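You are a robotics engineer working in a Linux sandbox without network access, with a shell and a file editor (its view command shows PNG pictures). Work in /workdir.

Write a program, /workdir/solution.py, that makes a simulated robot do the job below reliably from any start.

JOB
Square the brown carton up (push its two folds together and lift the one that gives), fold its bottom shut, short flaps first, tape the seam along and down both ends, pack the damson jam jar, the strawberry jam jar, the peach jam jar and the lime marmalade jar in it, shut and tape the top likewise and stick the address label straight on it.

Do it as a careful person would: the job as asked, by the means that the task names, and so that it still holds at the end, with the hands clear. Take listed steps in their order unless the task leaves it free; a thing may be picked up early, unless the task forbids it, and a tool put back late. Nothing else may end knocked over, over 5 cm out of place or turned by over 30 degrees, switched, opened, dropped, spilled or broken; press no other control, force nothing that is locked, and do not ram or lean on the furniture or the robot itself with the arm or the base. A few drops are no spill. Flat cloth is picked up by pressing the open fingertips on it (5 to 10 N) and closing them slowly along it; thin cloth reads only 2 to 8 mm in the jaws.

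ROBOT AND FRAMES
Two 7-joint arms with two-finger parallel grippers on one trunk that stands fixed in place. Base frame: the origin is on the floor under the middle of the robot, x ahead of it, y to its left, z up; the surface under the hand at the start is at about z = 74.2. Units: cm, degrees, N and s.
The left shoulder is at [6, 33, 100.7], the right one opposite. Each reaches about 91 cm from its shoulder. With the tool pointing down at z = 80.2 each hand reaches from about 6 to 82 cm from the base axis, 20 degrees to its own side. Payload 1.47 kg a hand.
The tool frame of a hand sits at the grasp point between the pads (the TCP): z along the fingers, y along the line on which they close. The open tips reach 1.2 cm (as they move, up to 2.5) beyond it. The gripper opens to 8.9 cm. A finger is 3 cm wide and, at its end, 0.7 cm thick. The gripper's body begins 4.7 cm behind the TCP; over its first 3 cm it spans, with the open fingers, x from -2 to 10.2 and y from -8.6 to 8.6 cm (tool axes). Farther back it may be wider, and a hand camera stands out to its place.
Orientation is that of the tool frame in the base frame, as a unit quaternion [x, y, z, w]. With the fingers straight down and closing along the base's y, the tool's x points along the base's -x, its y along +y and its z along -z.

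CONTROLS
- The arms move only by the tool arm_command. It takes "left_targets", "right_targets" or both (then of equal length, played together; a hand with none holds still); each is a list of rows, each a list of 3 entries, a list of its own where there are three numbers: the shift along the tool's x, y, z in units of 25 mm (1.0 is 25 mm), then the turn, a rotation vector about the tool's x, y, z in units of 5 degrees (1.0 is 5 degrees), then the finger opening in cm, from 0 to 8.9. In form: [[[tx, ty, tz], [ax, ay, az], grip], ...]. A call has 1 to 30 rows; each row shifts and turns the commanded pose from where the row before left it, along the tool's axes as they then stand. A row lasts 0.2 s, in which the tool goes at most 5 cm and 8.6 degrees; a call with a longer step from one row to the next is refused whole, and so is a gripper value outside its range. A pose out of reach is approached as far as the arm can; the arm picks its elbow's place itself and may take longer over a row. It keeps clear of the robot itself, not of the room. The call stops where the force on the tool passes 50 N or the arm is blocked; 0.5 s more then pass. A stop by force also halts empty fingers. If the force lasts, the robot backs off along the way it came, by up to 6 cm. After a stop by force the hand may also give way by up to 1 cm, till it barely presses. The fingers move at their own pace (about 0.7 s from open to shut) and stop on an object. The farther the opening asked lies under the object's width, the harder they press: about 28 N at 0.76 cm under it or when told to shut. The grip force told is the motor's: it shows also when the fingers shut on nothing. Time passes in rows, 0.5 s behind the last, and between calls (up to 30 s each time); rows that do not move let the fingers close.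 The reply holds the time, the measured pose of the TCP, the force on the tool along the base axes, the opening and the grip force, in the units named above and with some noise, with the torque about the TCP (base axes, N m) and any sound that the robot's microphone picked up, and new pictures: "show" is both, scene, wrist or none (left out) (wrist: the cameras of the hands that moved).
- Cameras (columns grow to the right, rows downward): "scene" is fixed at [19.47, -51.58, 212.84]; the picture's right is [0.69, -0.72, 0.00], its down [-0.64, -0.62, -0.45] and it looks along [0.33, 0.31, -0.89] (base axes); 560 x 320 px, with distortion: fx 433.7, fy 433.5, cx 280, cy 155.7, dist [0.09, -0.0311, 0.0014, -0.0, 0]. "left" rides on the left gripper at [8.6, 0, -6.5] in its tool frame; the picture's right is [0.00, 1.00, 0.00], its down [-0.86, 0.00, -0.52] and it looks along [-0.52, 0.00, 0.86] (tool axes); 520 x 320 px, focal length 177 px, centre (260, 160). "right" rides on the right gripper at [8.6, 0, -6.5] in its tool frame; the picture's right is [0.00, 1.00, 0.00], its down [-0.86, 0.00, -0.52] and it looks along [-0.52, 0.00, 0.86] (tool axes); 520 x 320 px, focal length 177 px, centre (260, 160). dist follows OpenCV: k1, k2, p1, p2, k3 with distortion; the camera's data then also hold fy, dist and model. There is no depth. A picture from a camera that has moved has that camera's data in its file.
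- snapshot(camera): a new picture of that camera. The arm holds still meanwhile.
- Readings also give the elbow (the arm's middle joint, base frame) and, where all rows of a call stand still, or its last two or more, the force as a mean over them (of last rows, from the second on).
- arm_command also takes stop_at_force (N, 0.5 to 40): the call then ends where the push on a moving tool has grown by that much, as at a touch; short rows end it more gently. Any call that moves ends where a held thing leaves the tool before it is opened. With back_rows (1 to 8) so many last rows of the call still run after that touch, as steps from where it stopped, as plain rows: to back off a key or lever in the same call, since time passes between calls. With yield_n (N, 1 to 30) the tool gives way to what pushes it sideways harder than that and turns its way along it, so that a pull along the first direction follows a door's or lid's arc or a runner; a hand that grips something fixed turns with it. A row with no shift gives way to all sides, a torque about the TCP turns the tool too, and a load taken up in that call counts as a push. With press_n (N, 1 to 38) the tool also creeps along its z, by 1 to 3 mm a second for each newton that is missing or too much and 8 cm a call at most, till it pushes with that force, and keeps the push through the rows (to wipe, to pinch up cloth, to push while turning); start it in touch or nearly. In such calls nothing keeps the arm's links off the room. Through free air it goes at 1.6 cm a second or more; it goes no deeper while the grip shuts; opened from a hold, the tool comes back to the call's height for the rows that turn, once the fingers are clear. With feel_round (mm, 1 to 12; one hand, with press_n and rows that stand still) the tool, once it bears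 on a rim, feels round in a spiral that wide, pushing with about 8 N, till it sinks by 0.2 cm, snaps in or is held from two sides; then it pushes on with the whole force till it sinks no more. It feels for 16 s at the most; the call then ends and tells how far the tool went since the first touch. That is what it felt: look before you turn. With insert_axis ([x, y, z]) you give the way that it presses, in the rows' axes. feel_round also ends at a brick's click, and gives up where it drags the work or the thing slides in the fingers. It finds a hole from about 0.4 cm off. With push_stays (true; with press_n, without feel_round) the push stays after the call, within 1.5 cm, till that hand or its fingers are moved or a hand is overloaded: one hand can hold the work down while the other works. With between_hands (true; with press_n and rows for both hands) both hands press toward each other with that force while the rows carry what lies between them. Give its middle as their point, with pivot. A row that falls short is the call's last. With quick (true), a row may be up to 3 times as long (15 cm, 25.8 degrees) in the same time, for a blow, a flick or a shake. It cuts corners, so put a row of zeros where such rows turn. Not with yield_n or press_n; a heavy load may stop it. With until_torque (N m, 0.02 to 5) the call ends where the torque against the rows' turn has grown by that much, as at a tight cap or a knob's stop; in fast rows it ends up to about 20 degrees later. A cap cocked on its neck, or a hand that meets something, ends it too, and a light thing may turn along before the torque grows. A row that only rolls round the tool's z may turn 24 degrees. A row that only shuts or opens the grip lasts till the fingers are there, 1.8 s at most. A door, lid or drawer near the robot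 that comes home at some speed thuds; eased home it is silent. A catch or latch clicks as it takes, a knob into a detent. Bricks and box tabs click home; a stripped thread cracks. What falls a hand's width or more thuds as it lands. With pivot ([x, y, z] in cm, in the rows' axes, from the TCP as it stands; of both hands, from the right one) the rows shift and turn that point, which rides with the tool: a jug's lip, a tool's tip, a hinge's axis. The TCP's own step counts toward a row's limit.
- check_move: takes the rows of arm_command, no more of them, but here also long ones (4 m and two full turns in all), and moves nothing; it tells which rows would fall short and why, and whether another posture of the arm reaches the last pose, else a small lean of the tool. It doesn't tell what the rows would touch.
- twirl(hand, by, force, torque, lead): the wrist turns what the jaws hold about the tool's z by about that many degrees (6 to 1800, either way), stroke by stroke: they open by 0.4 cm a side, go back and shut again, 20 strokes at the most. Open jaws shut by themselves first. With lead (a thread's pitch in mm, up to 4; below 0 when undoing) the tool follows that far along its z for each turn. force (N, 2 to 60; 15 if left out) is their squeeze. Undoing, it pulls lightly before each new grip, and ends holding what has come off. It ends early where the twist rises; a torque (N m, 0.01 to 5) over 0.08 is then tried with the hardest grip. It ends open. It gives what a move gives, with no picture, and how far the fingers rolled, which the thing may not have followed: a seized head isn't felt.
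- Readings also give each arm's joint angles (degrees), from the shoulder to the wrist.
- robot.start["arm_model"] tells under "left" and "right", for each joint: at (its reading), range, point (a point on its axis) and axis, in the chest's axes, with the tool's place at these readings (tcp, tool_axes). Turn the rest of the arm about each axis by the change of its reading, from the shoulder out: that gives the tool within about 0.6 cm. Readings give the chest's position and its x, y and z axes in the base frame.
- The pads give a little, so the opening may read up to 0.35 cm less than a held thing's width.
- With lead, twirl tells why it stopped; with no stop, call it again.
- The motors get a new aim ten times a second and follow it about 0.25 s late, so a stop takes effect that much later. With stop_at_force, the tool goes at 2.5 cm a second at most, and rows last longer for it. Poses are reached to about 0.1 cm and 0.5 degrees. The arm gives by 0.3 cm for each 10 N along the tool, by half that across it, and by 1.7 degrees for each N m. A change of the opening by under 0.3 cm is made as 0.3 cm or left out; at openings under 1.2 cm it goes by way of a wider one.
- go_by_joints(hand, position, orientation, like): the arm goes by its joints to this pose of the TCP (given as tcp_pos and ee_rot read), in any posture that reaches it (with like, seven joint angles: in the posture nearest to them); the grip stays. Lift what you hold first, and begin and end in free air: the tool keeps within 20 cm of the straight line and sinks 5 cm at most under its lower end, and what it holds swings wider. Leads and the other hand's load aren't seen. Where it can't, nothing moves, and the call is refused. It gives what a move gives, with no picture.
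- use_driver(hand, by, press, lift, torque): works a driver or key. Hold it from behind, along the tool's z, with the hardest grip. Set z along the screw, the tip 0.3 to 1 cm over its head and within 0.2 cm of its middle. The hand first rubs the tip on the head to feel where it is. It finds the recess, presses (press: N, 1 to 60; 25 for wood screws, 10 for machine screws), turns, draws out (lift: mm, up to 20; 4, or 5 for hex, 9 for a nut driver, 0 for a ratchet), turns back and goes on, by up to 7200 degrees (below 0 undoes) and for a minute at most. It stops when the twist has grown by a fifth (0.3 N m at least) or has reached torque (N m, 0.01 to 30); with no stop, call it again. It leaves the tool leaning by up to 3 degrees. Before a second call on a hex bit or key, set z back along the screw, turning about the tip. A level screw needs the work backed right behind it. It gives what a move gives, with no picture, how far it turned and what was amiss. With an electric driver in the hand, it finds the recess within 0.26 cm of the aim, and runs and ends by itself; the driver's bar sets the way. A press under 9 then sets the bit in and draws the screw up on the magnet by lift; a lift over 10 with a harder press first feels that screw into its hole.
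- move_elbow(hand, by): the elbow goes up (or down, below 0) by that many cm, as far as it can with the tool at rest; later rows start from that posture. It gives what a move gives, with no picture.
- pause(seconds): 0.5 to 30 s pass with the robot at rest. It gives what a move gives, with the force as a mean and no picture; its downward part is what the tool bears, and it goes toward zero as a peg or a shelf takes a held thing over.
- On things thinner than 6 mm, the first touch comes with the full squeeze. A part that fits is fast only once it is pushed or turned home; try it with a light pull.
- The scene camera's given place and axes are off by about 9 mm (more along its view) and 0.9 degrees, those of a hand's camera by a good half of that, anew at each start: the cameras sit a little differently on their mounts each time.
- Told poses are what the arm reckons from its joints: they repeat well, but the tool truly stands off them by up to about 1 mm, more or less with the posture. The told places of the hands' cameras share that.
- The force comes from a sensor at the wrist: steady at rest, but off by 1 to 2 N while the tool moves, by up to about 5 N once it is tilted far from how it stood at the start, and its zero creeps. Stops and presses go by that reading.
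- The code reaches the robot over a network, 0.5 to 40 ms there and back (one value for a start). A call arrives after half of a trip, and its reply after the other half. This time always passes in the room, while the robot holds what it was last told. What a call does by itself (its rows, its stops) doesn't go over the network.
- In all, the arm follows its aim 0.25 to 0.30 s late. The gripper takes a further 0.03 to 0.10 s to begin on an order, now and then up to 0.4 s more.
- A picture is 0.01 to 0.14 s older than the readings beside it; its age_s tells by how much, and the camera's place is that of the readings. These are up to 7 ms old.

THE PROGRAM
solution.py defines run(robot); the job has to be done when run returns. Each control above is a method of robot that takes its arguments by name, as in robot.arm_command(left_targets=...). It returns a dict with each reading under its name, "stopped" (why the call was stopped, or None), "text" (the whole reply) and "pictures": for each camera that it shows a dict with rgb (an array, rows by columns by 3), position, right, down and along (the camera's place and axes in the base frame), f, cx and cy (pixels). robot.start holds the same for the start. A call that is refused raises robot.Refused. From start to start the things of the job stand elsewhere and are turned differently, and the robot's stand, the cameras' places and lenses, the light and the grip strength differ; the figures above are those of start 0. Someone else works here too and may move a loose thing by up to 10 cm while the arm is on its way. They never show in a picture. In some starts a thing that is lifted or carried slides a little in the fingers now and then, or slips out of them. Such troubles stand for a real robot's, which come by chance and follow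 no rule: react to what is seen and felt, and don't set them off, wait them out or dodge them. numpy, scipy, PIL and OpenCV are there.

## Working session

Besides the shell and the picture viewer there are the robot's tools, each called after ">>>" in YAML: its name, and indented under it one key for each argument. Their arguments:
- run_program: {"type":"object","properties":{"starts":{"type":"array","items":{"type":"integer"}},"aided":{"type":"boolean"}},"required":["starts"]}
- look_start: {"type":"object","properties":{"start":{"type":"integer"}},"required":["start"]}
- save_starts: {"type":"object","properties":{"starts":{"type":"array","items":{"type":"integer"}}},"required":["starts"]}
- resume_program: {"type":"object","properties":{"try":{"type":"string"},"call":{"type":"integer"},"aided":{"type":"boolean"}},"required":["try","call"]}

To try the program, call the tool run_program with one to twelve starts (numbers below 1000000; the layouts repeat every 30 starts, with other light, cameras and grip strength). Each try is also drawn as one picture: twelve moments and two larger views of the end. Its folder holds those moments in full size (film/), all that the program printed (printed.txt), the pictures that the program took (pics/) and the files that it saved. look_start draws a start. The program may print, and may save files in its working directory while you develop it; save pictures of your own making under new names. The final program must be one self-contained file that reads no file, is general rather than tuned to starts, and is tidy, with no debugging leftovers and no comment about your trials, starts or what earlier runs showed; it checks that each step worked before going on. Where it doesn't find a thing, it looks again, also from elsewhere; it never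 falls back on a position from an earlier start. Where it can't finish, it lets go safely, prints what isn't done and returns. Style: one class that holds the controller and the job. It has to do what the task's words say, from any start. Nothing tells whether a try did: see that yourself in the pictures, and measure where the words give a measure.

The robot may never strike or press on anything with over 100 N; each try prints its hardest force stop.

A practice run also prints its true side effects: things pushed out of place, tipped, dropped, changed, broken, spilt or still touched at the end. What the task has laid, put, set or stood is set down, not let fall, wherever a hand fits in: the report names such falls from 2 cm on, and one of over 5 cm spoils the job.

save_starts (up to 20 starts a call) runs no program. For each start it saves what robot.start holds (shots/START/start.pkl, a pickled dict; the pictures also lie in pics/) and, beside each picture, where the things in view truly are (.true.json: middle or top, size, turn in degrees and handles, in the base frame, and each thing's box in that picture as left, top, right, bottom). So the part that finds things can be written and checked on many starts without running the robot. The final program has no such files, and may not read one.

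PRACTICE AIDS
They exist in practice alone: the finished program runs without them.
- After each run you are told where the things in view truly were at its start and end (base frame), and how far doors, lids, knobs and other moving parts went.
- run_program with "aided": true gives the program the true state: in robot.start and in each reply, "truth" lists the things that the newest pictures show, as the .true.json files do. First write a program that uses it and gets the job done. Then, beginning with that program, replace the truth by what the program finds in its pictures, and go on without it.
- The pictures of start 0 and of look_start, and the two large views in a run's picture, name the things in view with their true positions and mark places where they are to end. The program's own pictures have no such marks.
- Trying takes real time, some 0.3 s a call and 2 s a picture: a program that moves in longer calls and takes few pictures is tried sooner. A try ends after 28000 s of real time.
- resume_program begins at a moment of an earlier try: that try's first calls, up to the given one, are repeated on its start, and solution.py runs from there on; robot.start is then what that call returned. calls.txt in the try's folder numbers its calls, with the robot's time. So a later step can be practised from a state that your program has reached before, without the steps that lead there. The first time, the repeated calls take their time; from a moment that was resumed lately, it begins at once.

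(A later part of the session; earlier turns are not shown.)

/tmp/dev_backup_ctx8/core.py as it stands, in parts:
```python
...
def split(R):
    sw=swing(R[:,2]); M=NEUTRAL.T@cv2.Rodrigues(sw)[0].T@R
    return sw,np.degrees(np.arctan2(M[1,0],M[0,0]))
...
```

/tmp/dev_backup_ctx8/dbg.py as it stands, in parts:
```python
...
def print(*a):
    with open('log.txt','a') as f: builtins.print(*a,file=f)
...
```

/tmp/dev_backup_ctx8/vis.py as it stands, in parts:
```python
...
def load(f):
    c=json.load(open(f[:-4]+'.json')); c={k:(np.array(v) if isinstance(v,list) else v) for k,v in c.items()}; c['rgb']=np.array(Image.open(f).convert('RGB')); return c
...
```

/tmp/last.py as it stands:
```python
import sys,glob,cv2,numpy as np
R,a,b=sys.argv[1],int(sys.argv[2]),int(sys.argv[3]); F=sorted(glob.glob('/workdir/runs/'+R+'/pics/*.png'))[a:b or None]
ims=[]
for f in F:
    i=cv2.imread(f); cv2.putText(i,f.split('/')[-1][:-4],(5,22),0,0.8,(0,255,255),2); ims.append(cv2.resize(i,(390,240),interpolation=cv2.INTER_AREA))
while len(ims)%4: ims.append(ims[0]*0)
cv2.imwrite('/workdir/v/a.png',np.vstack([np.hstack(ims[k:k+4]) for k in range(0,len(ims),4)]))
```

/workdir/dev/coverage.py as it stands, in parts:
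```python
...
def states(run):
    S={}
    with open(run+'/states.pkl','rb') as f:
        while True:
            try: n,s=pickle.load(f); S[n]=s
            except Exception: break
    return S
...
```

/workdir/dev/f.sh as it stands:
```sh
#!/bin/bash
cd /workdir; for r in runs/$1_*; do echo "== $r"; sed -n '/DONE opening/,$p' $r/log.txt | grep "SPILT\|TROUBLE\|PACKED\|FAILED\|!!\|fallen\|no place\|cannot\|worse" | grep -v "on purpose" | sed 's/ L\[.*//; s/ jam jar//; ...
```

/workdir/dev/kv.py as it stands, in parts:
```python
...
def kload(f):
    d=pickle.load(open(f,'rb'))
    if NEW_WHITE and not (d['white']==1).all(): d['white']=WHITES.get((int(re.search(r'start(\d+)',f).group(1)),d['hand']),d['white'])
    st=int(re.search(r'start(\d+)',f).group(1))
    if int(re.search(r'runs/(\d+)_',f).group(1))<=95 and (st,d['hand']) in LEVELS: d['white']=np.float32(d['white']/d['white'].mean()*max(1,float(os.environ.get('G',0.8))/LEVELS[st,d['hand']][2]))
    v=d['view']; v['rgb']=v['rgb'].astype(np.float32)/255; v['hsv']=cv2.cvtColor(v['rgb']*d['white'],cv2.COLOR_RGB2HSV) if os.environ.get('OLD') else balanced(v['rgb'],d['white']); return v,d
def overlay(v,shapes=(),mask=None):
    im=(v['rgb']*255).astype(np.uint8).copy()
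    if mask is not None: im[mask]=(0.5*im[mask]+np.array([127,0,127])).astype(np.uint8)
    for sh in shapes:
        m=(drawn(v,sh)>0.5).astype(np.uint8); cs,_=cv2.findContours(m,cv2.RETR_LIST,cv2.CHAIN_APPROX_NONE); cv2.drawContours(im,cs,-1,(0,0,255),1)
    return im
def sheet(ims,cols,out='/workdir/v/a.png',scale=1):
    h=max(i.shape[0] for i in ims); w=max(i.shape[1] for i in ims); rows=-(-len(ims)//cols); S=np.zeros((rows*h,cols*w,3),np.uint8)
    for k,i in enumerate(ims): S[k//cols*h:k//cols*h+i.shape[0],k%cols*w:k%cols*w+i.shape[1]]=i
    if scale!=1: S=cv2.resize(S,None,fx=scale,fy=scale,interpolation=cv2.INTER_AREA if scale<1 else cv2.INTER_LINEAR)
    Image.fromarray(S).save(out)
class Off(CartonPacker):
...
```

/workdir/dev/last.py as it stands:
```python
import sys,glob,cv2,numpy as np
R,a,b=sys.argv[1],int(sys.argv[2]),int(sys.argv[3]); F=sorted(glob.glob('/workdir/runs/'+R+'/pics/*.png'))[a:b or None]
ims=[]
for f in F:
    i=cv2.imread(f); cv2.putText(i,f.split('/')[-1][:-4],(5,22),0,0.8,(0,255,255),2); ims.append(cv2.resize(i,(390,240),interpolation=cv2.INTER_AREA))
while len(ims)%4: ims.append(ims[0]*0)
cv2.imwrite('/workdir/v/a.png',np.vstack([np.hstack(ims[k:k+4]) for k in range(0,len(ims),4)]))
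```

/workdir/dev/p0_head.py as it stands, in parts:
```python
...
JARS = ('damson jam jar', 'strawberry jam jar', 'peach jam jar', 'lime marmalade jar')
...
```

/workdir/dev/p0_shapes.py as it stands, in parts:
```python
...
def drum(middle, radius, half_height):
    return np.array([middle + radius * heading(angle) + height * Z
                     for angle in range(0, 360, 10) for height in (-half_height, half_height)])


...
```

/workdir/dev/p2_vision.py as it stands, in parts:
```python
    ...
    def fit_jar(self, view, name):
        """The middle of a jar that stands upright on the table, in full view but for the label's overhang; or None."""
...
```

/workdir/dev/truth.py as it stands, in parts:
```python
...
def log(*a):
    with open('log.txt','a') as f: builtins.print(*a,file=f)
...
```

>>> run_program:
  starts: [1004,1005,1006,1007,1008,1009]
  aided: true

```text
start 1004: the program ran to its end; ended at 973 s after 541 calls; force stops 0; side effects: none; picture: runs/117_start1004/film.png
truly, at the start (base frame, cm): brown carton middle [50.9, -15.9, 74.4], turned -62.0 degrees; damson jam jar middle [49.4, 19.8, 77.1], turned 87.0 degrees; brown carton inside top [47.4, -17.7, 81.5], turned -62.0 degrees; strawberry jam jar middle [58.0, 26.3, 77.1], turned 88.0 degrees; peach jam jar middle [46.0, 11.2, 77.1], turned -12.0 degrees; lime marmalade jar middle [54.8, 11.4, 77.1], turned -114.0 degrees; address label middle [66.0, 13.0, 81.5], turned -90.0 degrees; brown carton left bottom flap middle [42.6, -16.9, 75.0], turned to 0.0 degrees (shut 90.0, open 0.0); brown carton front bottom flap middle [43.7, -19.7, 74.4], turned to 0.0 degrees (shut 90.0, open 0.0); brown carton left wall middle [49.5, -13.2, 75.0], turned to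 2.0 degrees (shut 90.0, open 0.0); brown carton left top flap middle [56.3, -9.6, 75.0], turned to 0.0 degrees (shut 90.0, open 0.0); brown carton front top flap middle [58.1, -12.1, 74.4], turned to 0.0 degrees (shut 90.0, open 0.0); brown carton back bottom flap middle [50.3, -32.1, 75.3], turned to 0.0 degrees (shut 90.0, open 0.0); label feeder middle [68.6, 13.0, 77.7], turned -90.0 degrees; brown carton back wall middle [57.5, -28.2, 75.3], turned to 178.0 degrees (shut 90.0, open 0.0); brown carton right bottom flap middle [52.1, -34.5, 74.6], turned to -0.0 degrees (shut 90.0, open 0.0)
truly, at the end (base frame, cm): brown carton middle [64.4, -10.7, 78.9], turned -36.0 degrees; damson jam jar middle [58.4, -12.1, 78.0], turned -28.0 degrees; brown carton inside top [60.2, -16.5, 75.0], turned -36.0 degrees; strawberry jam jar middle [65.7, -17.2, 78.0], turned 67.0 degrees; peach jam jar middle [63.1, -21.5, 78.0], turned -82.0 degrees; lime marmalade jar middle [54.8, -16.1, 78.0], turned 45.0 degrees; address label middle [66.0, 13.0, 81.5], turned -90.0 degrees; brown carton back top flap middle [55.0, -24.0, 86.5], turned to -33.4 degrees (shut 90.0, open 0.0); brown carton left top flap middle [52.0, -10.5, 86.7], turned to -1.5 degrees (shut 90.0, open 0.0); brown carton right top flap middle [68.6, -22.6, 86.7], turned to -1.4 degrees (shut 90.0, open 0.0); brown carton back wall middle [56.1, -22.4, 78.9], turned to 90.7 degrees (shut 90.0, open 0.0); red tape gun middle [57.7, -50.8, 76.9], turned 0.0 degrees; brown carton front top flap middle [65.4, -9.4, 86.7], turned to -27.3 degrees (shut 90.0, open 0.0); brown carton left wall middle [52.0, -10.6, 78.9], turned to 89.3 degrees (shut 90.0, open 0.0); brown carton right wall middle [68.5, -22.6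, 78.9], turned to 89.3 degrees (shut 90.0, open 0.0); brown carton back bottom flap middle [58.2, -19.5, 74.4], turned to 90.0 degrees (shut 90.0, open 0.0)
truly, parts that move: brown carton left bottom flap turns from 90 (shut) to 0 (open) degrees: 0 at the start, 0 to 102.2 on the way, 89.7 at the end; brown carton front bottom flap turns from 90 (shut) to 0 (open) degrees: 0 at the start, -0.6 to 90.3 on the way, 90 at the end; brown carton left wall turns from 90 (shut) to 0 (open) degrees: 2 at the start, 2 to 134.5 on the way, 89.3 at the end; brown carton left top flap turns from 90 (shut) to 0 (open) degrees: 0 at the start, -1.5 to 0 on the way, -1.5 at the end; brown carton front top flap turns from 90 (shut) to 0 (open) degrees: 0 at the start, -62.7 to 1.5 on the way, -27.3 at the end; brown carton back bottom flap turns from 90 (shut) to 0 (open) degrees: 0 at the start, -1.1 to 90.3 on the way, 90 at the end; brown carton back wall turns from 90 (shut) to 0 (open) degrees: 178 at the start, 45.5 to 178 on the way, 90.7 at the end; brown carton right bottom flap turns from 90 (shut) to 0 (open) degrees: -0 at the start, -0 to 102.4 on the way, 89.7 at the end

start 1005: the program ran to its end; ended at 963 s after 530 calls; force stops 0; side effects: none; picture: runs/117_start1005/film.png
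truly, at the start (base frame, cm): brown carton middle [63.9, -28.6, 74.4], turned -107.0 degrees; damson jam jar middle [63.6, 12.1, 77.1], turned 109.0 degrees; brown carton inside top [60.1, -27.4, 81.5], turned -107.0 degrees; strawberry jam jar middle [51.0, 5.3, 77.1], turned -60.0 degrees; peach jam jar middle [51.8, -3.2, 77.1], turned 100.0 degrees; lime marmalade jar middle [60.0, 0.5, 77.1], turned 9.0 degrees; address label middle [73.8, -1.8, 81.5], turned -82.0 degrees; brown carton back bottom flap middle [52.0, -39.5, 75.3], turned to 0.0 degrees (shut 90.0, open 0.0); brown carton front bottom flap middle [56.2, -26.2, 74.4], turned to 0.0 degrees (shut 90.0, open 0.0); brown carton left bottom flap middle [57.4, -23.4, 75.0], turned to 0.0 degrees (shut 90.0, open 0.0); label feeder middle [76.4, -1.4, 77.7], turned -82.0 degrees; brown carton right bottom flap middle [51.4, -42.5, 74.6], turned to -0.0 degrees (shut 90.0, open 0.0); brown carton back wall middle [59.7, -42.0, 75.3], turned to 178.0 degrees (shut 90.0, open 0.0); brown carton left wall middle [64.8, -25.7, 75.0], turned to 2.0 degrees (shut 90.0, open 0.0)
truly, at the end (base frame, cm): brown carton middle [66.1, -21.3, 78.9], turned -47.0 degrees; damson jam jar middle [60.0, -20.9, 78.0], turned -49.0 degrees; brown carton inside top [60.8, -26.2, 75.0], turned -47.0 degrees; strawberry jam jar middle [66.3, -28.1, 78.0], turned -128.0 degrees; peach jam jar middle [56.3, -24.9, 78.0], turned 112.0 degrees; lime marmalade jar middle [62.2, -32.0, 78.0], turned -70.0 degrees; address label middle [73.8, -1.8, 81.5], turned -82.0 degrees; brown carton back top flap middle [54.4, -32.7, 86.5], turned to -32.5 degrees (shut 90.0, open 0.0); brown carton left top flap middle [53.9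, -18.8, 86.7], turned to -1.4 degrees (shut 90.0, open 0.0); brown carton right top flap middle [68.0, -33.8, 86.7], turned to -1.4 degrees (shut 90.0, open 0.0); brown carton back wall middle [55.8, -31.4, 78.9], turned to 91.6 degrees (shut 90.0, open 0.0); brown carton front top flap middle [67.3, -20.2, 86.7], turned to -27.3 degrees (shut 90.0, open 0.0); brown carton left wall middle [54.0, -18.9, 78.9], turned to 88.4 degrees (shut 90.0, open 0.0); brown carton right wall middle [67.9, -33.8, 78.9], turned to 88.4 degrees (shut 90.0, open 0.0); brown carton back bottom flap middle [58.4, -28.9, 74.4], turned to 90.0 degrees (shut 90.0, open 0.0); brown carton left bottom flap middle [56.5, -21.4, 74.7], turned to 89.6 degrees (shut 90.0, open 0.0)
truly, parts that move: brown carton back bottom flap turns from 90 (shut) to 0 (open) degrees: 0 at the start, 0 to 90.3 on the way, 90 at the end; brown carton front bottom flap turns from 90 (shut) to 0 (open) degrees: 0 at the start, -0.4 to 90.3 on the way, 90 at the end; brown carton left bottom flap turns from 90 (shut) to 0 (open) degrees: 0 at the start, 0 to 102.7 on the way, 89.6 at the end; brown carton right bottom flap turns from 90 (shut) to 0 (open) degrees: -0 at the start, -0 to 103.6 on the way, 89.7 at the end; brown carton back wall turns from 90 (shut) to 0 (open) degrees: 178 at the start, 45.5 to 178 on the way, 91.6 at the end; brown carton left wall turns from 90 (shut) to 0 (open) degrees: 2 at the start, 2 to 134.5 on the way, 88.4 at the end; brown carton left top flap turns from 90 (shut) to 0 (open) degrees: 0 at the start, -1.7 to 0 on the way, -1.4 at the end; brown carton front top flap turns from 90 (shut) to 0 (open) degrees: 0 at the start, -62.7 to 2.8 on the way, -27.3 at the end

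start 1006: the program ran to its end; ended at 1012 s after 530 calls; force stops 0; side effects: none; picture: runs/117_start1006/film.png
truly, at the start (base frame, cm): brown carton middle [61.6, -20.1, 74.4], turned -90.0 degrees; damson jam jar middle [53.1, 16.0, 77.1], turned -105.0 degrees; brown carton inside top [57.6, -20.1, 81.5], turned -90.0 degrees; strawberry jam jar middle [52.6, 4.3, 77.1], turned 130.0 degrees; peach jam jar middle [65.0, 18.1, 77.1], turned 14.0 degrees; lime marmalade jar middle [63.2, 5.2, 77.1], turned 116.0 degrees; address label middle [75.2, 8.2, 81.5], turned -85.0 degrees; brown carton back bottom flap middle [53.3, -34.0, 75.3], turned to 0.0 degrees (shut 90.0, open 0.0); brown carton back wall middle [61.5, -34.1, 75.3], turned to 178.0 degrees (shut 90.0, open 0.0); brown carton front bottom flap middle [53.4, -20.0, 74.4], turned to 0.0 degrees (shut 90.0, open 0.0); brown carton left bottom flap middle [53.8, -17.0, 75.0], turned to 0.0 degrees (shut 90.0, open 0.0); brown carton left wall middle [61.6, -17.1, 75.0], turned to 2.0 degrees (shut 90.0, open 0.0); brown carton back top flap middle [69.6, -34.1, 75.3], turned to 0.0 degrees (shut 90.0, open 0.0); brown carton front top flap middle [69.7, -20.2, 74.4], turned to 0.0 degrees (shut 90.0, open 0.0); brown carton left top flap middle [69.3, -17.1, 75.0], turned to 0.0 degrees (shut 90.0, open 0.0); label feeder middle [77.8, 8.4, 77.7], turned -85.0 degrees
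truly, at the end (base frame, cm): brown carton middle [66.8, -15.7, 78.9], turned -42.0 degrees; damson jam jar middle [60.9, -16.2, 78.0], turned -94.0 degrees; brown carton inside top [62.0, -21.1, 75.0], turned -42.0 degrees; strawberry jam jar middle [67.7, -22.1, 78.0], turned 57.0 degrees; peach jam jar middle [64.2, -26.6, 78.0], turned 76.0 degrees; lime marmalade jar middle [56.9, -19.9, 78.0], turned 41.0 degrees; address label middle [75.2, 8.2, 81.5], turned -85.0 degrees; brown carton back top flap middle [56.3, -28.2, 86.5], turned to -33.7 degrees (shut 90.0, open 0.0); brown carton left top flap middle [54.5, -14.4, 86.7], turned to -1.4 degrees (shut 90.0, open 0.0); brown carton right top flap middle [69.9, -28.1, 86.7], turned to -1.3 degrees (shut 90.0, open 0.0); brown carton back wall middle [57.6, -26.7, 78.9], turned to 92.0 degrees (shut 90.0, open 0.0); brown carton front top flap middle [67.9, -14.5, 86.7], turned to -27.2 degrees (shut 90.0, open 0.0); brown carton left wall middle [54.6, -14.5, 78.9], turned to 88.0 degrees (shut 90.0, open 0.0); brown carton right wall middle [69.8, -28.0, 78.9], turned to 88.0 degrees (shut 90.0, open 0.0); brown carton back bottom flap middle [60.0, -24.1, 74.4], turned to 89.9 degrees (shut 90.0, open 0.0)
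truly, parts that move: brown carton back bottom flap turns from 90 (shut) to 0 (open) degrees: 0 at the start, 0 to 90.3 on the way, 89.9 at the end; brown carton back wall turns from 90 (shut) to 0 (open) degrees: 178 at the start, 45 to 178 on the way, 92 at the end; brown carton front bottom flap turns from 90 (shut) to 0 (open) degrees: 0 at the start, -0.6 to 90.3 on the way, 89.9 at the end; brown carton left bottom flap turns from 90 (shut) to 0 (open) degrees: 0 at the start, 0 to 102.2 on the way, 89.6 at the end; brown carton left wall turns from 90 (shut) to 0 (open) degrees: 2 at the start, 2 to 135 on the way, 88 at the end; brown carton back top flap turns from 90 (shut) to 0 (open) degrees: 0 at the start, -61.1 to 2.2 on the way, -33.7 at the end; brown carton front top flap turns from 90 (shut) to 0 (open) degrees: 0 at the start, -62.4 to 0.7 on the way, -27.2 at the end; brown carton left top flap turns from 90 (shut) to 0 (open) degrees: 0 at the start, -4.3 to 0 on the way, -1.4 at the end

start 1007: the program ran to its end; ended at 1014 s after 547 calls; force stops 0; side effects: none; picture: runs/117_start1007/film.png
truly, at the start (base frame, cm): damson jam jar middle [58.0, 3.3, 77.1], turned 87.0 degrees; brown carton inside top [56.9, -20.8, 81.5], turned -108.0 degrees; strawberry jam jar middle [48.9, 4.5, 77.1], turned 135.0 degrees; peach jam jar middle [53.7, 14.0, 77.1], turned 19.0 degrees; lime marmalade jar middle [68.8, 16.2, 77.1], turned 177.0 degrees; address label middle [71.0, 3.0, 81.5], turned -90.0 degrees; brown carton front bottom flap middle [52.9, -19.5, 74.4], turned to 0.0 degrees (shut 90.0, open 0.0); brown carton left bottom flap middle [54.2, -16.8, 75.0], turned to 0.0 degrees (shut 90.0, open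 0.0); brown carton back bottom flap middle [48.6, -32.8, 75.3], turned to 0.0 degrees (shut 90.0, open 0.0); brown carton left wall middle [61.6, -19.2, 75.0], turned to 2.0 degrees (shut 90.0, open 0.0); brown carton back wall middle [56.3, -35.3, 75.3], turned to 178.0 degrees (shut 90.0, open 0.0); brown carton left top flap middle [68.9, -21.6, 75.0], turned to 0.0 degrees (shut 90.0, open 0.0); brown carton front top flap middle [68.4, -24.5, 74.4], turned to 0.0 degrees (shut 90.0, open 0.0); brown carton back top flap middle [64.0, -37.8, 75.3], turned to 0.0 degrees (shut 90.0, open 0.0)
truly, at the end (base frame, cm): brown carton middle [65.4, -15.5, 78.9], turned -32.0 degrees; damson jam jar middle [60.7, -15.8, 78.0], turned 123.0 degrees; brown carton inside top [61.6, -21.6, 75.0], turned -32.0 degrees; strawberry jam jar middle [67.6, -21.2, 78.0], turned 140.0 degrees; peach jam jar middle [56.2, -21.1, 78.0], turned -24.0 degrees; lime marmalade jar middle [64.4, -26.4, 78.0], turned -130.0 degrees; address label middle [71.0, 3.0, 81.5], turned -90.0 degrees; brown carton back top flap middle [56.9, -29.4, 86.5], turned to -33.7 degrees (shut 90.0, open 0.0); brown carton left top flap middle [53.0, -16.2, 86.7], turned to -1.4 degrees (shut 90.0, open 0.0); brown carton right top flap middle [70.4, -27.0, 86.7], turned to -1.4 degrees (shut 90.0, open 0.0); brown carton back wall middle [57.9, -27.7, 79.0], turned to 90.4 degrees (shut 90.0, open 0.0); brown carton left wall middle [53.0, -16.2, 79.0], turned to 89.6 degrees (shut 90.0, open 0.0); brown carton front top flap middle [66.5, -13.8, 86.4], turned to -34.4 degrees (shut 90.0, open 0.0); brown carton back bottom flap middle [59.8, -24.7, 74.4], turned to 89.9 degrees (shut 90.0, open 0.0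); brown carton right wall middle [70.3, -27.0, 79.0], turned to 89.6 degrees (shut 90.0, open 0.0); brown carton left bottom flap middle [56.1, -18.1, 74.8], turned to 89.6 degrees (shut 90.0, open 0.0)
truly, parts that move: brown carton front bottom flap turns from 90 (shut) to 0 (open) degrees: 0 at the start, -0.1 to 90.3 on the way, 89.9 at the end; brown carton left bottom flap turns from 90 (shut) to 0 (open) degrees: 0 at the start, 0 to 101.7 on the way, 89.6 at the end; brown carton back bottom flap turns from 90 (shut) to 0 (open) degrees: 0 at the start, -2.1 to 90.3 on the way, 89.9 at the end; brown carton left wall turns from 90 (shut) to 0 (open) degrees: 2 at the start, 2 to 135 on the way, 89.6 at the end; brown carton back wall turns from 90 (shut) to 0 (open) degrees: 178 at the start, 45 to 178 on the way, 90.4 at the end; brown carton left top flap turns from 90 (shut) to 0 (open) degrees: 0 at the start, -2.8 to 0 on the way, -1.4 at the end; brown carton front top flap turns from 90 (shut) to 0 (open) degrees: 0 at the start, -62.7 to 10.8 on the way, -34.4 at the end; brown carton back top flap turns from 90 (shut) to 0 (open) degrees: 0 at the start, -61.4 to 2.1 on the way, -33.7 at the end

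start 1008: the program ran to its end; ended at 1090 s after 593 calls; force stops 0; side effects: none; picture: runs/117_start1008/film.png
truly, at the start (base frame, cm): damson jam jar middle [52.7, 1.9, 77.1], turned -3.0 degrees; brown carton inside top [62.9, -24.8, 81.5], turned -105.0 degrees; strawberry jam jar middle [60.8, -6.2, 77.1], turned 46.0 degrees; peach jam jar middle [53.0, -6.3, 77.1], turned 178.0 degrees; lime marmalade jar middle [59.8, 11.0, 77.1], turned 147.0 degrees; address label middle [71.2, 3.8, 81.5], turned -86.0 degrees; brown carton back bottom flap middle [55.1, -37.2, 75.3], turned to 0.0 degrees (shut 90.0, open 0.0); brown carton front bottom flap middle [58.9, -23.7, 74.4], turned to 0.0 degrees (shut 90.0, open 0.0); brown carton left bottom flap middle [60.0, -20.9, 75.0], turned to 0.0 degrees (shut 90.0, open 0.0); brown carton right bottom flap middle [54.7, -40.2, 74.6], turned to -0.0 degrees (shut 90.0, open 0.0); brown carton back wall middle [63.0, -39.3, 75.3], turned to 178.0 degrees (shut 90.0, open 0.0); brown carton left wall middle [67.5, -22.9, 75.0], turned to 2.0 degrees (shut 90.0, open 0.0); brown carton right wall middle [62.1, -42.2, 74.6], turned to 2.0 degrees (shut 90.0, open 0.0); brown carton left top flap middle [75.0, -25.0, 75.0], turned to 0.0 degrees (shut 90.0, open 0.0); brown carton back top flap middle [70.8, -41.5, 75.3], turned to 0.0 degrees (shut 90.0, open 0.0); brown carton front top flap middle [74.5, -28.0, 74.4], turned to 0.0 degrees (shut 90.0, open 0.0)
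truly, at the end (base frame, cm): brown carton middle [65.8, -24.4, 78.9], turned -51.0 degrees; damson jam jar middle [59.7, -23.5, 78.0], turned -76.0 degrees; brown carton inside top [60.2, -28.9, 75.0], turned -51.0 degrees; strawberry jam jar middle [65.4, -30.9, 78.0], turned -138.0 degrees; peach jam jar middle [55.1, -26.7, 78.0], turned 157.0 degrees; lime marmalade jar middle [61.2, -34.5, 78.0], turned 83.0 degrees; address label middle [71.2, 3.8, 81.7], turned -86.0 degrees; brown carton back top flap middle [53.2, -34.8, 86.5], turned to -33.3 degrees (shut 90.0, open 0.0); brown carton left top flap middle [53.8, -21.0, 86.7], turned to -1.4 degrees (shut 90.0, open 0.0); brown carton right top flap middle [66.7, -37.0, 86.7], turned to -1.4 degrees (shut 90.0, open 0.0); brown carton back wall middle [54.7, -33.6, 78.9], turned to 90.8 degrees (shut 90.0, open 0.0); brown carton front top flap middle [67.1, -23.4, 86.7], turned to -27.2 degrees (shut 90.0, open 0.0); brown carton left wall middle [53.8, -21.1, 78.9], turned to 89.2 degrees (shut 90.0, open 0.0); brown carton right wall middle [66.6, -36.9, 78.9], turned to 89.2 degrees (shut 90.0, open 0.0); brown carton back bottom flap middle [57.5, -31.3, 74.4], turned to 90.0 degrees (shut 90.0, open 0.0); brown carton left bottom flap middle [56.1, -23.8, 74.7], turned to 89.6 degrees (shut 90.0, open 0.0)
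truly, parts that move: brown carton back bottom flap turns from 90 (shut) to 0 (open) degrees: 0 at the start, 0 to 90.3 on the way, 90 at the end; brown carton front bottom flap turns from 90 (shut) to 0 (open) degrees: 0 at the start, -0.3 to 90.3 on the way, 90 at the end; brown carton left bottom flap turns from 90 (shut) to 0 (open) degrees: 0 at the start, 0 to 102.5 on the way, 89.6 at the end; brown carton right bottom flap turns from 90 (shut) to 0 (open) degrees: -0 at the start, -0 to 105.8 on the way, 89.7 at the end; brown carton back wall turns from 90 (shut) to 0 (open) degrees: 178 at the start, 45 to 178 on the way, 90.8 at the end; brown carton left wall turns from 90 (shut) to 0 (open) degrees: 2 at the start, 2 to 135 on the way, 89.2 at the end; brown carton right wall turns from 90 (shut) to 0 (open) degrees: 2 at the start, 2 to 135 on the way, 89.2 at the end; brown carton left top flap turns from 90 (shut) to 0 (open) degrees: 0 at the start, -2.9 to 0 on the way, -1.4 at the end

start 1009: the program ran to its end; ended at 988 s after 528 calls; force stops 0; side effects: none; picture: runs/117_start1009/film.png
truly, at the start (base frame, cm): brown carton middle [66.7, -11.9, 74.4], turned -89.0 degrees; damson jam jar middle [65.0, 21.2, 77.1], turned 55.0 degrees; brown carton inside top [62.8, -12.0, 81.5], turned -89.0 degrees; strawberry jam jar middle [65.4, 10.8, 77.1], turned 173.0 degrees; peach jam jar middle [74.9, 24.1, 77.1], turned 25.0 degrees; lime marmalade jar middle [74.5, 10.0, 77.1], turned 81.0 degrees; address label middle [86.0, 13.0, 81.5], turned -90.0 degrees; brown carton front bottom flap middle [58.6, -12.0, 74.4], turned to 0.0 degrees (shut 90.0, open 0.0); brown carton left bottom flap middle [58.9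, -9.0, 75.0], turned to 0.0 degrees (shut 90.0, open 0.0); brown carton back bottom flap middle [58.8, -26.0, 75.3], turned to 0.0 degrees (shut 90.0, open 0.0); brown carton left wall middle [66.7, -8.9, 75.0], turned to 2.0 degrees (shut 90.0, open 0.0); brown carton back wall middle [66.9, -25.9, 75.3], turned to 178.0 degrees (shut 90.0, open 0.0); brown carton left top flap middle [74.4, -8.8, 75.0], turned to 0.0 degrees (shut 90.0, open 0.0); brown carton front top flap middle [74.9, -11.8, 74.4], turned to 0.0 degrees (shut 90.0, open 0.0)
truly, at the end (base frame, cm): brown carton middle [73.1, -13.6, 78.9], turned -42.0 degrees; damson jam jar middle [66.5, -13.5, 78.0], turned -176.0 degrees; brown carton inside top [68.3, -18.9, 75.0], turned -42.0 degrees; strawberry jam jar middle [73.4, -19.6, 78.0], turned -1.0 degrees; peach jam jar middle [62.8, -17.8, 78.0], turned 4.0 degrees; lime marmalade jar middle [70.0, -24.2, 78.0], turned -89.0 degrees; address label middle [86.0, 13.0, 81.5], turned -90.0 degrees; brown carton back top flap middle [62.2, -25.7, 86.5], turned to -33.1 degrees (shut 90.0, open 0.0); brown carton left top flap middle [60.6, -12.1, 86.7], turned to -1.4 degrees (shut 90.0, open 0.0); brown carton back wall middle [63.5, -24.2, 78.9], turned to 89.7 degrees (shut 90.0, open 0.0); brown carton right top flap middle [76.0, -25.7, 86.7], turned to -1.5 degrees (shut 90.0, open 0.0); brown carton left wall middle [60.7, -12.1, 78.9], turned to 90.3 degrees (shut 90.0, open 0.0)
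truly, parts that move: brown carton front bottom flap turns from 90 (shut) to 0 (open) degrees: 0 at the start, -0.6 to 90.3 on the way, 90 at the end; brown carton left bottom flap turns from 90 (shut) to 0 (open) degrees: 0 at the start, 0 to 100.5 on the way, 89.6 at the end; brown carton back bottom flap turns from 90 (shut) to 0 (open) degrees: 0 at the start, -1.5 to 90.3 on the way, 90 at the end; brown carton left wall turns from 90 (shut) to 0 (open) degrees: 2 at the start, 2 to 135 on the way, 90.3 at the end; brown carton back wall turns from 90 (shut) to 0 (open) degrees: 178 at the start, 45 to 178 on the way, 89.7 at the end; brown carton left top flap turns from 90 (shut) to 0 (open) degrees: 0 at the start, -2.2 to 0 on the way, -1.4 at the end; brown carton front top flap turns from 90 (shut) to 0 (open) degrees: 0 at the start, -63.1 to 1.6 on the way, -27.5 at the end; brown carton back top flap turns from 90 (shut) to 0 (open) degrees: 0 at the start, -60 to 5.5 on the way, -33.1 at the end
```

```bash
cd /workdir && dev/f.sh 117 240 | grep -v "fit fallen"
```

```text
== runs/117_start1004
322 SPILT damson [49.5,22.6,78.2] yaw 173
339 fallen grasp left [ -6.46 -59.76 -11.18] 3.6 3.0 3.3 2.0
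367 PACKED damson
  !! 374 stopped in row 4 (left hand): the held thing left the tool; the commanded pose is now the measured one [] [[-6, 15, 14, 112, -5, 52, 78], [-6, -13, 2, 102, 0, 90, -4]]
374 TROUBLE the strawberry slipped out of the fingers
421 PACKED strawberry
433 SPILT peach [42.4,9.0,78.2] yaw -41
450 fallen grasp left [  5.74  14.26 -43.58] 2.0 2.5 1.5 1.6 2.1 1.1
478 PACKED peach
490 SPILT lime [52.0,17.0,78.2] yaw 88
507 fallen grasp left [-47.86 -46.03 -82.89] 3.1 3.2 2.1 -0.1
536 PACKED lime
== runs/117_start1005
320 SPILT damson [69.5,9.2,78.2] yaw 100
337 fallen grasp left [-43.75 -48.44 -75.78] 3.0 3.3 2.0 1.0
  !! 341 stopped in row 4 (left hand): the held thing left the tool; the commanded pose is now the measured one [] [[-2, 44, 6, 84, 66, 63, -121], [-6, -13, 1, 102, 0, 90, -4]]
341 TROUBLE the damson slipped out of the fingers
358 fallen grasp left [-52.12 -43.24 -90.28] 3.1 3.2 2.1 1.1
388 PACKED damson
400 SPILT strawberry [53.2,4.0,78.2] yaw 69
417 fallen grasp left [ -60.85  -36.52 -105.4 ] 1.4 1.5 0.4 -0.5 -0.1
446 PACKED strawberry
  !! 453 stopped in row 4 (left hand): the held thing left the tool; the commanded pose is now the measured one [] [[14, 28, 28, 96, -15, 58, 54], [-4, -13, 0, 102, 0, 90, -4]]
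453 TROUBLE the peach slipped out of the fingers
485 PACKED peach
  !! 492 stopped in row 4 (left hand): the held thing left the tool; the commanded pose is now the measured one [] [[16, 37, 20, 81, -13, 63, 7], [-5, -13, 0, 102, 0, 90, -4]]
492 TROUBLE the lime slipped out of the fingers
525 PACKED lime
== runs/117_start1006
303 SPILT damson [52.1,17.5,78.2] yaw 2
320 fallen grasp left [ 0.    0.   -0.94] -1.2 0.7 1.5
353 PACKED damson
365 SPILT strawberry [56.2,-1.7,78.2] yaw 135
382 fallen grasp left [-21.08 -57.41 -36.52] 3.6 3.1 3.2 2.1 1.1
410 PACKED strawberry
422 SPILT peach [69.3,20.1,78.2] yaw 149
439 fallen grasp left [-16.06 -58.5  -27.81] 3.5
468 PACKED peach
480 SPILT lime [58.3,6.1,78.2] yaw 48
497 fallen grasp left [-13.34  27.98  49.78] 3.2 1.5 2.2 1.2 1.5
525 PACKED lime
== runs/117_start1007
316 SPILT damson [56.6,5.0,78.2] yaw -67
333 fallen grasp left [  0.     0.   -65.22] -2.2 -2.5
366 PACKED damson
378 SPILT strawberry [47.3,0.3,78.2] yaw -2
395 fallen grasp left [ 0.39 30.   -1.45] 3.3 2.4 1.4 3.3 2.4 1.4
423 PACKED strawberry
435 SPILT peach [57.2,18.9,78.2] yaw -12
452 fallen grasp left [  0.     0.   -17.01] 0.7 1.6
481 PACKED peach
493 SPILT lime [64.3,16.9,78.2] yaw 19
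510 fallen grasp left [ 0.    0.   12.97] 0.3
542 PACKED lime
== runs/117_start1008
329 SPILT damson [54.9,3.3,78.2] yaw 135
346 fallen grasp left [-24.44 -56.51 -42.34] 3.5 2.7 3.2 2.1 1.1
374 PACKED damson
386 SPILT strawberry [61.8,-2.4,78.2] yaw 167
403 fallen grasp right [-21.52   2.88 163.47] 1.4 1.9 0.9
432 PACKED strawberry
444 SPILT peach [54.0,-1.1,78.2] yaw -71
485 TROUBLE the fingers came down on the peach
502 fallen grasp left [  9.74  12.82 -74.02] 1.6 1.4 0.1 1.2 1.1
530 PACKED peach
542 SPILT lime [56.9,15.2,78.2] yaw 182
559 fallen grasp left [  0.88 -60.     1.52] 3.5 3.4
588 PACKED lime
== runs/117_start1009
320 SPILT damson [65.0,24.4,78.2] yaw 122
337 fallen grasp left [-29.43 -54.9  -50.97] 2.9 3.4 1.9 0.9
365 PACKED damson
377 SPILT strawberry [65.3,10.9,78.2] yaw 189
394 fallen grasp right [  5.97 -59.79  10.34] 3.4 3.5
423 PACKED strawberry
cannot take peach
465 PACKED peach
477 SPILT lime [69.1,7.8,78.2] yaw 105
494 fallen grasp left [-38.86 -50.97 -67.31] 3.0 3.3 2.0 1.0
523 PACKED lime
```

```bash
cd /workdir && sed -n '/SPILT peach/,/PACKED peach/p' runs/117_start1008/log.txt | cut -c1-130 | grep -v "carton fit\|true\|lid " | head -30; grep -h "fit fallen" runs/11[67]_*/log.txt | awk '{print $NF}' | sort -n | tr '\n' ' '; python3 dev/last.py 117_start1008 450 502
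```

```text
444 SPILT peach jam jar [54.0,-1.1,78.2] yaw -71
444 TROUBLE spilt on purpose L[-26.3,12.7,11.5] F[-0.5,0.4,-0.1] w7.0 [18,39,30,71,-24,86,-21] R[-3.6,-15.4,33.6] F[-0.2,-0.6,0.0]
455 fit peach jam jar [ 57.23 -41.06] 0.71
455 fit lime marmalade jar [59.93 10.67] 0.93
461 fit fallen peach jam jar [ 54.75  -1.65 147.88] 0.02
461 fit peach jam jar None 0
461 fit lime marmalade jar None 0
463 fit peach jam jar [54.01 -4.96] 0.52
463 fit lime marmalade jar [59.9  10.73] 0.93
467 fit peach jam jar None 0
467 fit lime marmalade jar [59.88 10.8 ] 0.9
471 fit peach jam jar [53.85 -5.94] 0.8
471 fit lime marmalade jar [59.84 10.96] 0.94
475 fit peach jam jar [55.21 -5.1 ] 0.45
475 fit lime marmalade jar [59.76 10.74] 0.95
478 fit peach jam jar [52.12 -5.08] 0.55
478 fit lime marmalade jar [59.49 10.76] 0.93
481 fit peach jam jar [53.12 -4.42] 0.55
481 fit lime marmalade jar [59.73 10.99] 0.92
483 fit peach jam jar [53.14 -5.95] 0.72
483 fit lime marmalade jar [59.65 10.5 ] 0.92
485 TROUBLE the fingers came down on the peach jam jar L[-64.5,24.1,31.6] F[-0.6,0.1,0.0] w8.9 [-8,-29,1,119,1,90,-6] R[-22.4,9.2,
496 fit peach jam jar [ 66.96 -38.6 ] 0.59
496 fit lime marmalade jar [59.89 10.73] 0.94
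496 fit fallen peach jam jar [ 53.47  -3.35 282.9 ] 0.81
502 fit fallen peach jam jar [ 53.28  -3.14 285.53] 0.84
502 fallen grasp left [  9.74  12.82 -74.02] 1.6 1.4 0.1 1.2 1.1
505 jar gripped L[-24.3,10.8,-4.1] F[-0.8,0.1,0.2] w4.9 [25,51,22,75,-27,71,-20] R[-3.6,-15.5,33.5] F[0.1,-0.6,-0.3] w8.9 [-6,-13,
510 jar down L[-16.3,11.1,-1.8] F[-0.1,0.3,0.3] w4.9 [75,70,-46,115,-3,-61,47] R[-3.6,-15.5,33.5] F[-0.0,-0.5,-0.4] w8.9 [-6,-13,1
      lw=89.2 lt=-1.3 lbo=89.7 fbo=90.0 ft=-27.2 babo=90.0 baw=90.8 rbo=89.7 | bc[-0.0,7.2,-0.3] djj[-4.5,3.0,-1.2] sjj[4.9,2.8,-1
0.02 0.06 0.11 0.11 0.16 0.19 0.2 0.64 0.64 0.65 0.65 0.66 0.66 0.66 0.69 0.71 0.71 0.71 0.71 0.72 0.73 0.74 0.75 0.75 0.76 0.76 0.76 0.76 0.77 0.77 0.78 0.78 0.78 0.78 0.79 0.79 0.79 0.79 0.8 0.8 0.8 0.81 0.81 0.81 0.81 0.81 0.81 0.81 0.82 0.82 0.82 0.82 0.82 0.82 0.83 0.83 0.84 0.84 0.84 0.84 0.84 0.85 0.85 0.85 0.85 0.85 0.86 0.86 0.86 0.86 0.87 0.88 0.9 0.91 Traceback (most recent call last):
  File "/workdir/dev/last.py", line 7, in <module>
    cv2.imwrite('/workdir/v/a.png',np.vstack([np.hstack(ims[k:k+4]) for k in range(0,len(ims),4)]))
                                   ~~~~~~~~~^^^^^^^^^^^^^^^^^^^^^^^^^^^^^^^^^^^^^^^^^^^^^^^^^^^^^^
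    return _nx.concatenate(arrs, 0, dtype=dtype, casting=casting)
           ~~~~~~~~~~~~~~~^^^^^^^^^^^^^^^^^^^^^^^^^^^^^^^^^^^^^^^
ValueError: need at least one array to concatenate
```

View /workdir/v/a.png

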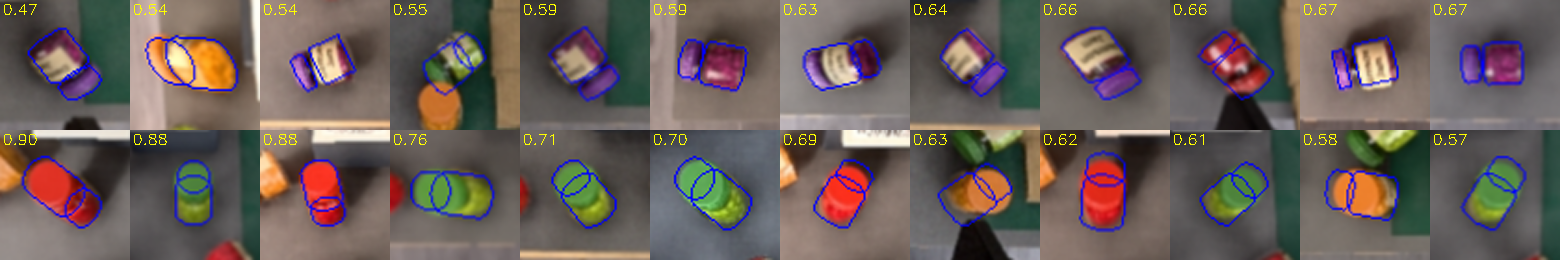

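```bash
cd /workdir && cat > dev/fpbench.py <<'E'
# false and missed finds of jars in views taken while packing
exec(open('/workdir/dev/kv.py').read())
from multiprocessing import Pool
def one(run):
    fh=open(run+'/states.pkl','rb'); S={}
    try:
        while 1: k,st=pickle.load(fh); S[k]=st
    except EOFError: pass
    calls={int(l.split()[0]) for l in open(run+'/log.txt') if re.match(r'\d+ fit (damson|straw|peach|lime)',l)}; out=[]
    for f in sorted(glob.glob(run+'/k*.pkl')):
        n=int(re.search(r'/k(\d+)',f).group(1)); st=S.get(n-1)
        if n not in calls or not st or st['stance']!='upright': continue
        v,d=kload(f); o=Off(); o.__dict__.update(st); o.mark=lambda tag,val,a:setattr(o,'a',a)
        for name in JARS:
            if name in o.packed: continue
            t=d['truth'].get(name); p=o.fit_jar(v,name); a=o.a
            err=None if p is None else 99 if not t else np.linalg.norm((p-t['centre'])[:2])
            out.append((f,name,bool(t),t and t['tilt'],err,a,p))
    return out
runs=[r for g in sys.argv[1:] for r in sorted(glob.glob('/workdir/runs/%s_*'%g))]
R=[r for rs in Pool().map(one,runs) for r in rs]
print(len(R),'found',sum(r[4] is not None and r[4]<3 for r in R))
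ims=[]
for r in R:
    if r[4] is not None and r[4]>4:
        print(r[0][14:],r[1],r[3],np.round(r[5],2),r[6]); v,d=kload(r[0]); ims.append(overlay(v,[[drum(r[6],2.5,3.1)]]))
if ims: sheet(ims[:9],3)
E
time python3 dev/fpbench.py 111 113 116 117
```

```text
698 found 517
117_start1008/k455_left.pkl peach jam jar 90 0.71 [ 57.17 -40.99  77.1 ]
real	0m35.933s
user	1m2.540s
sys	0m2.449s
```

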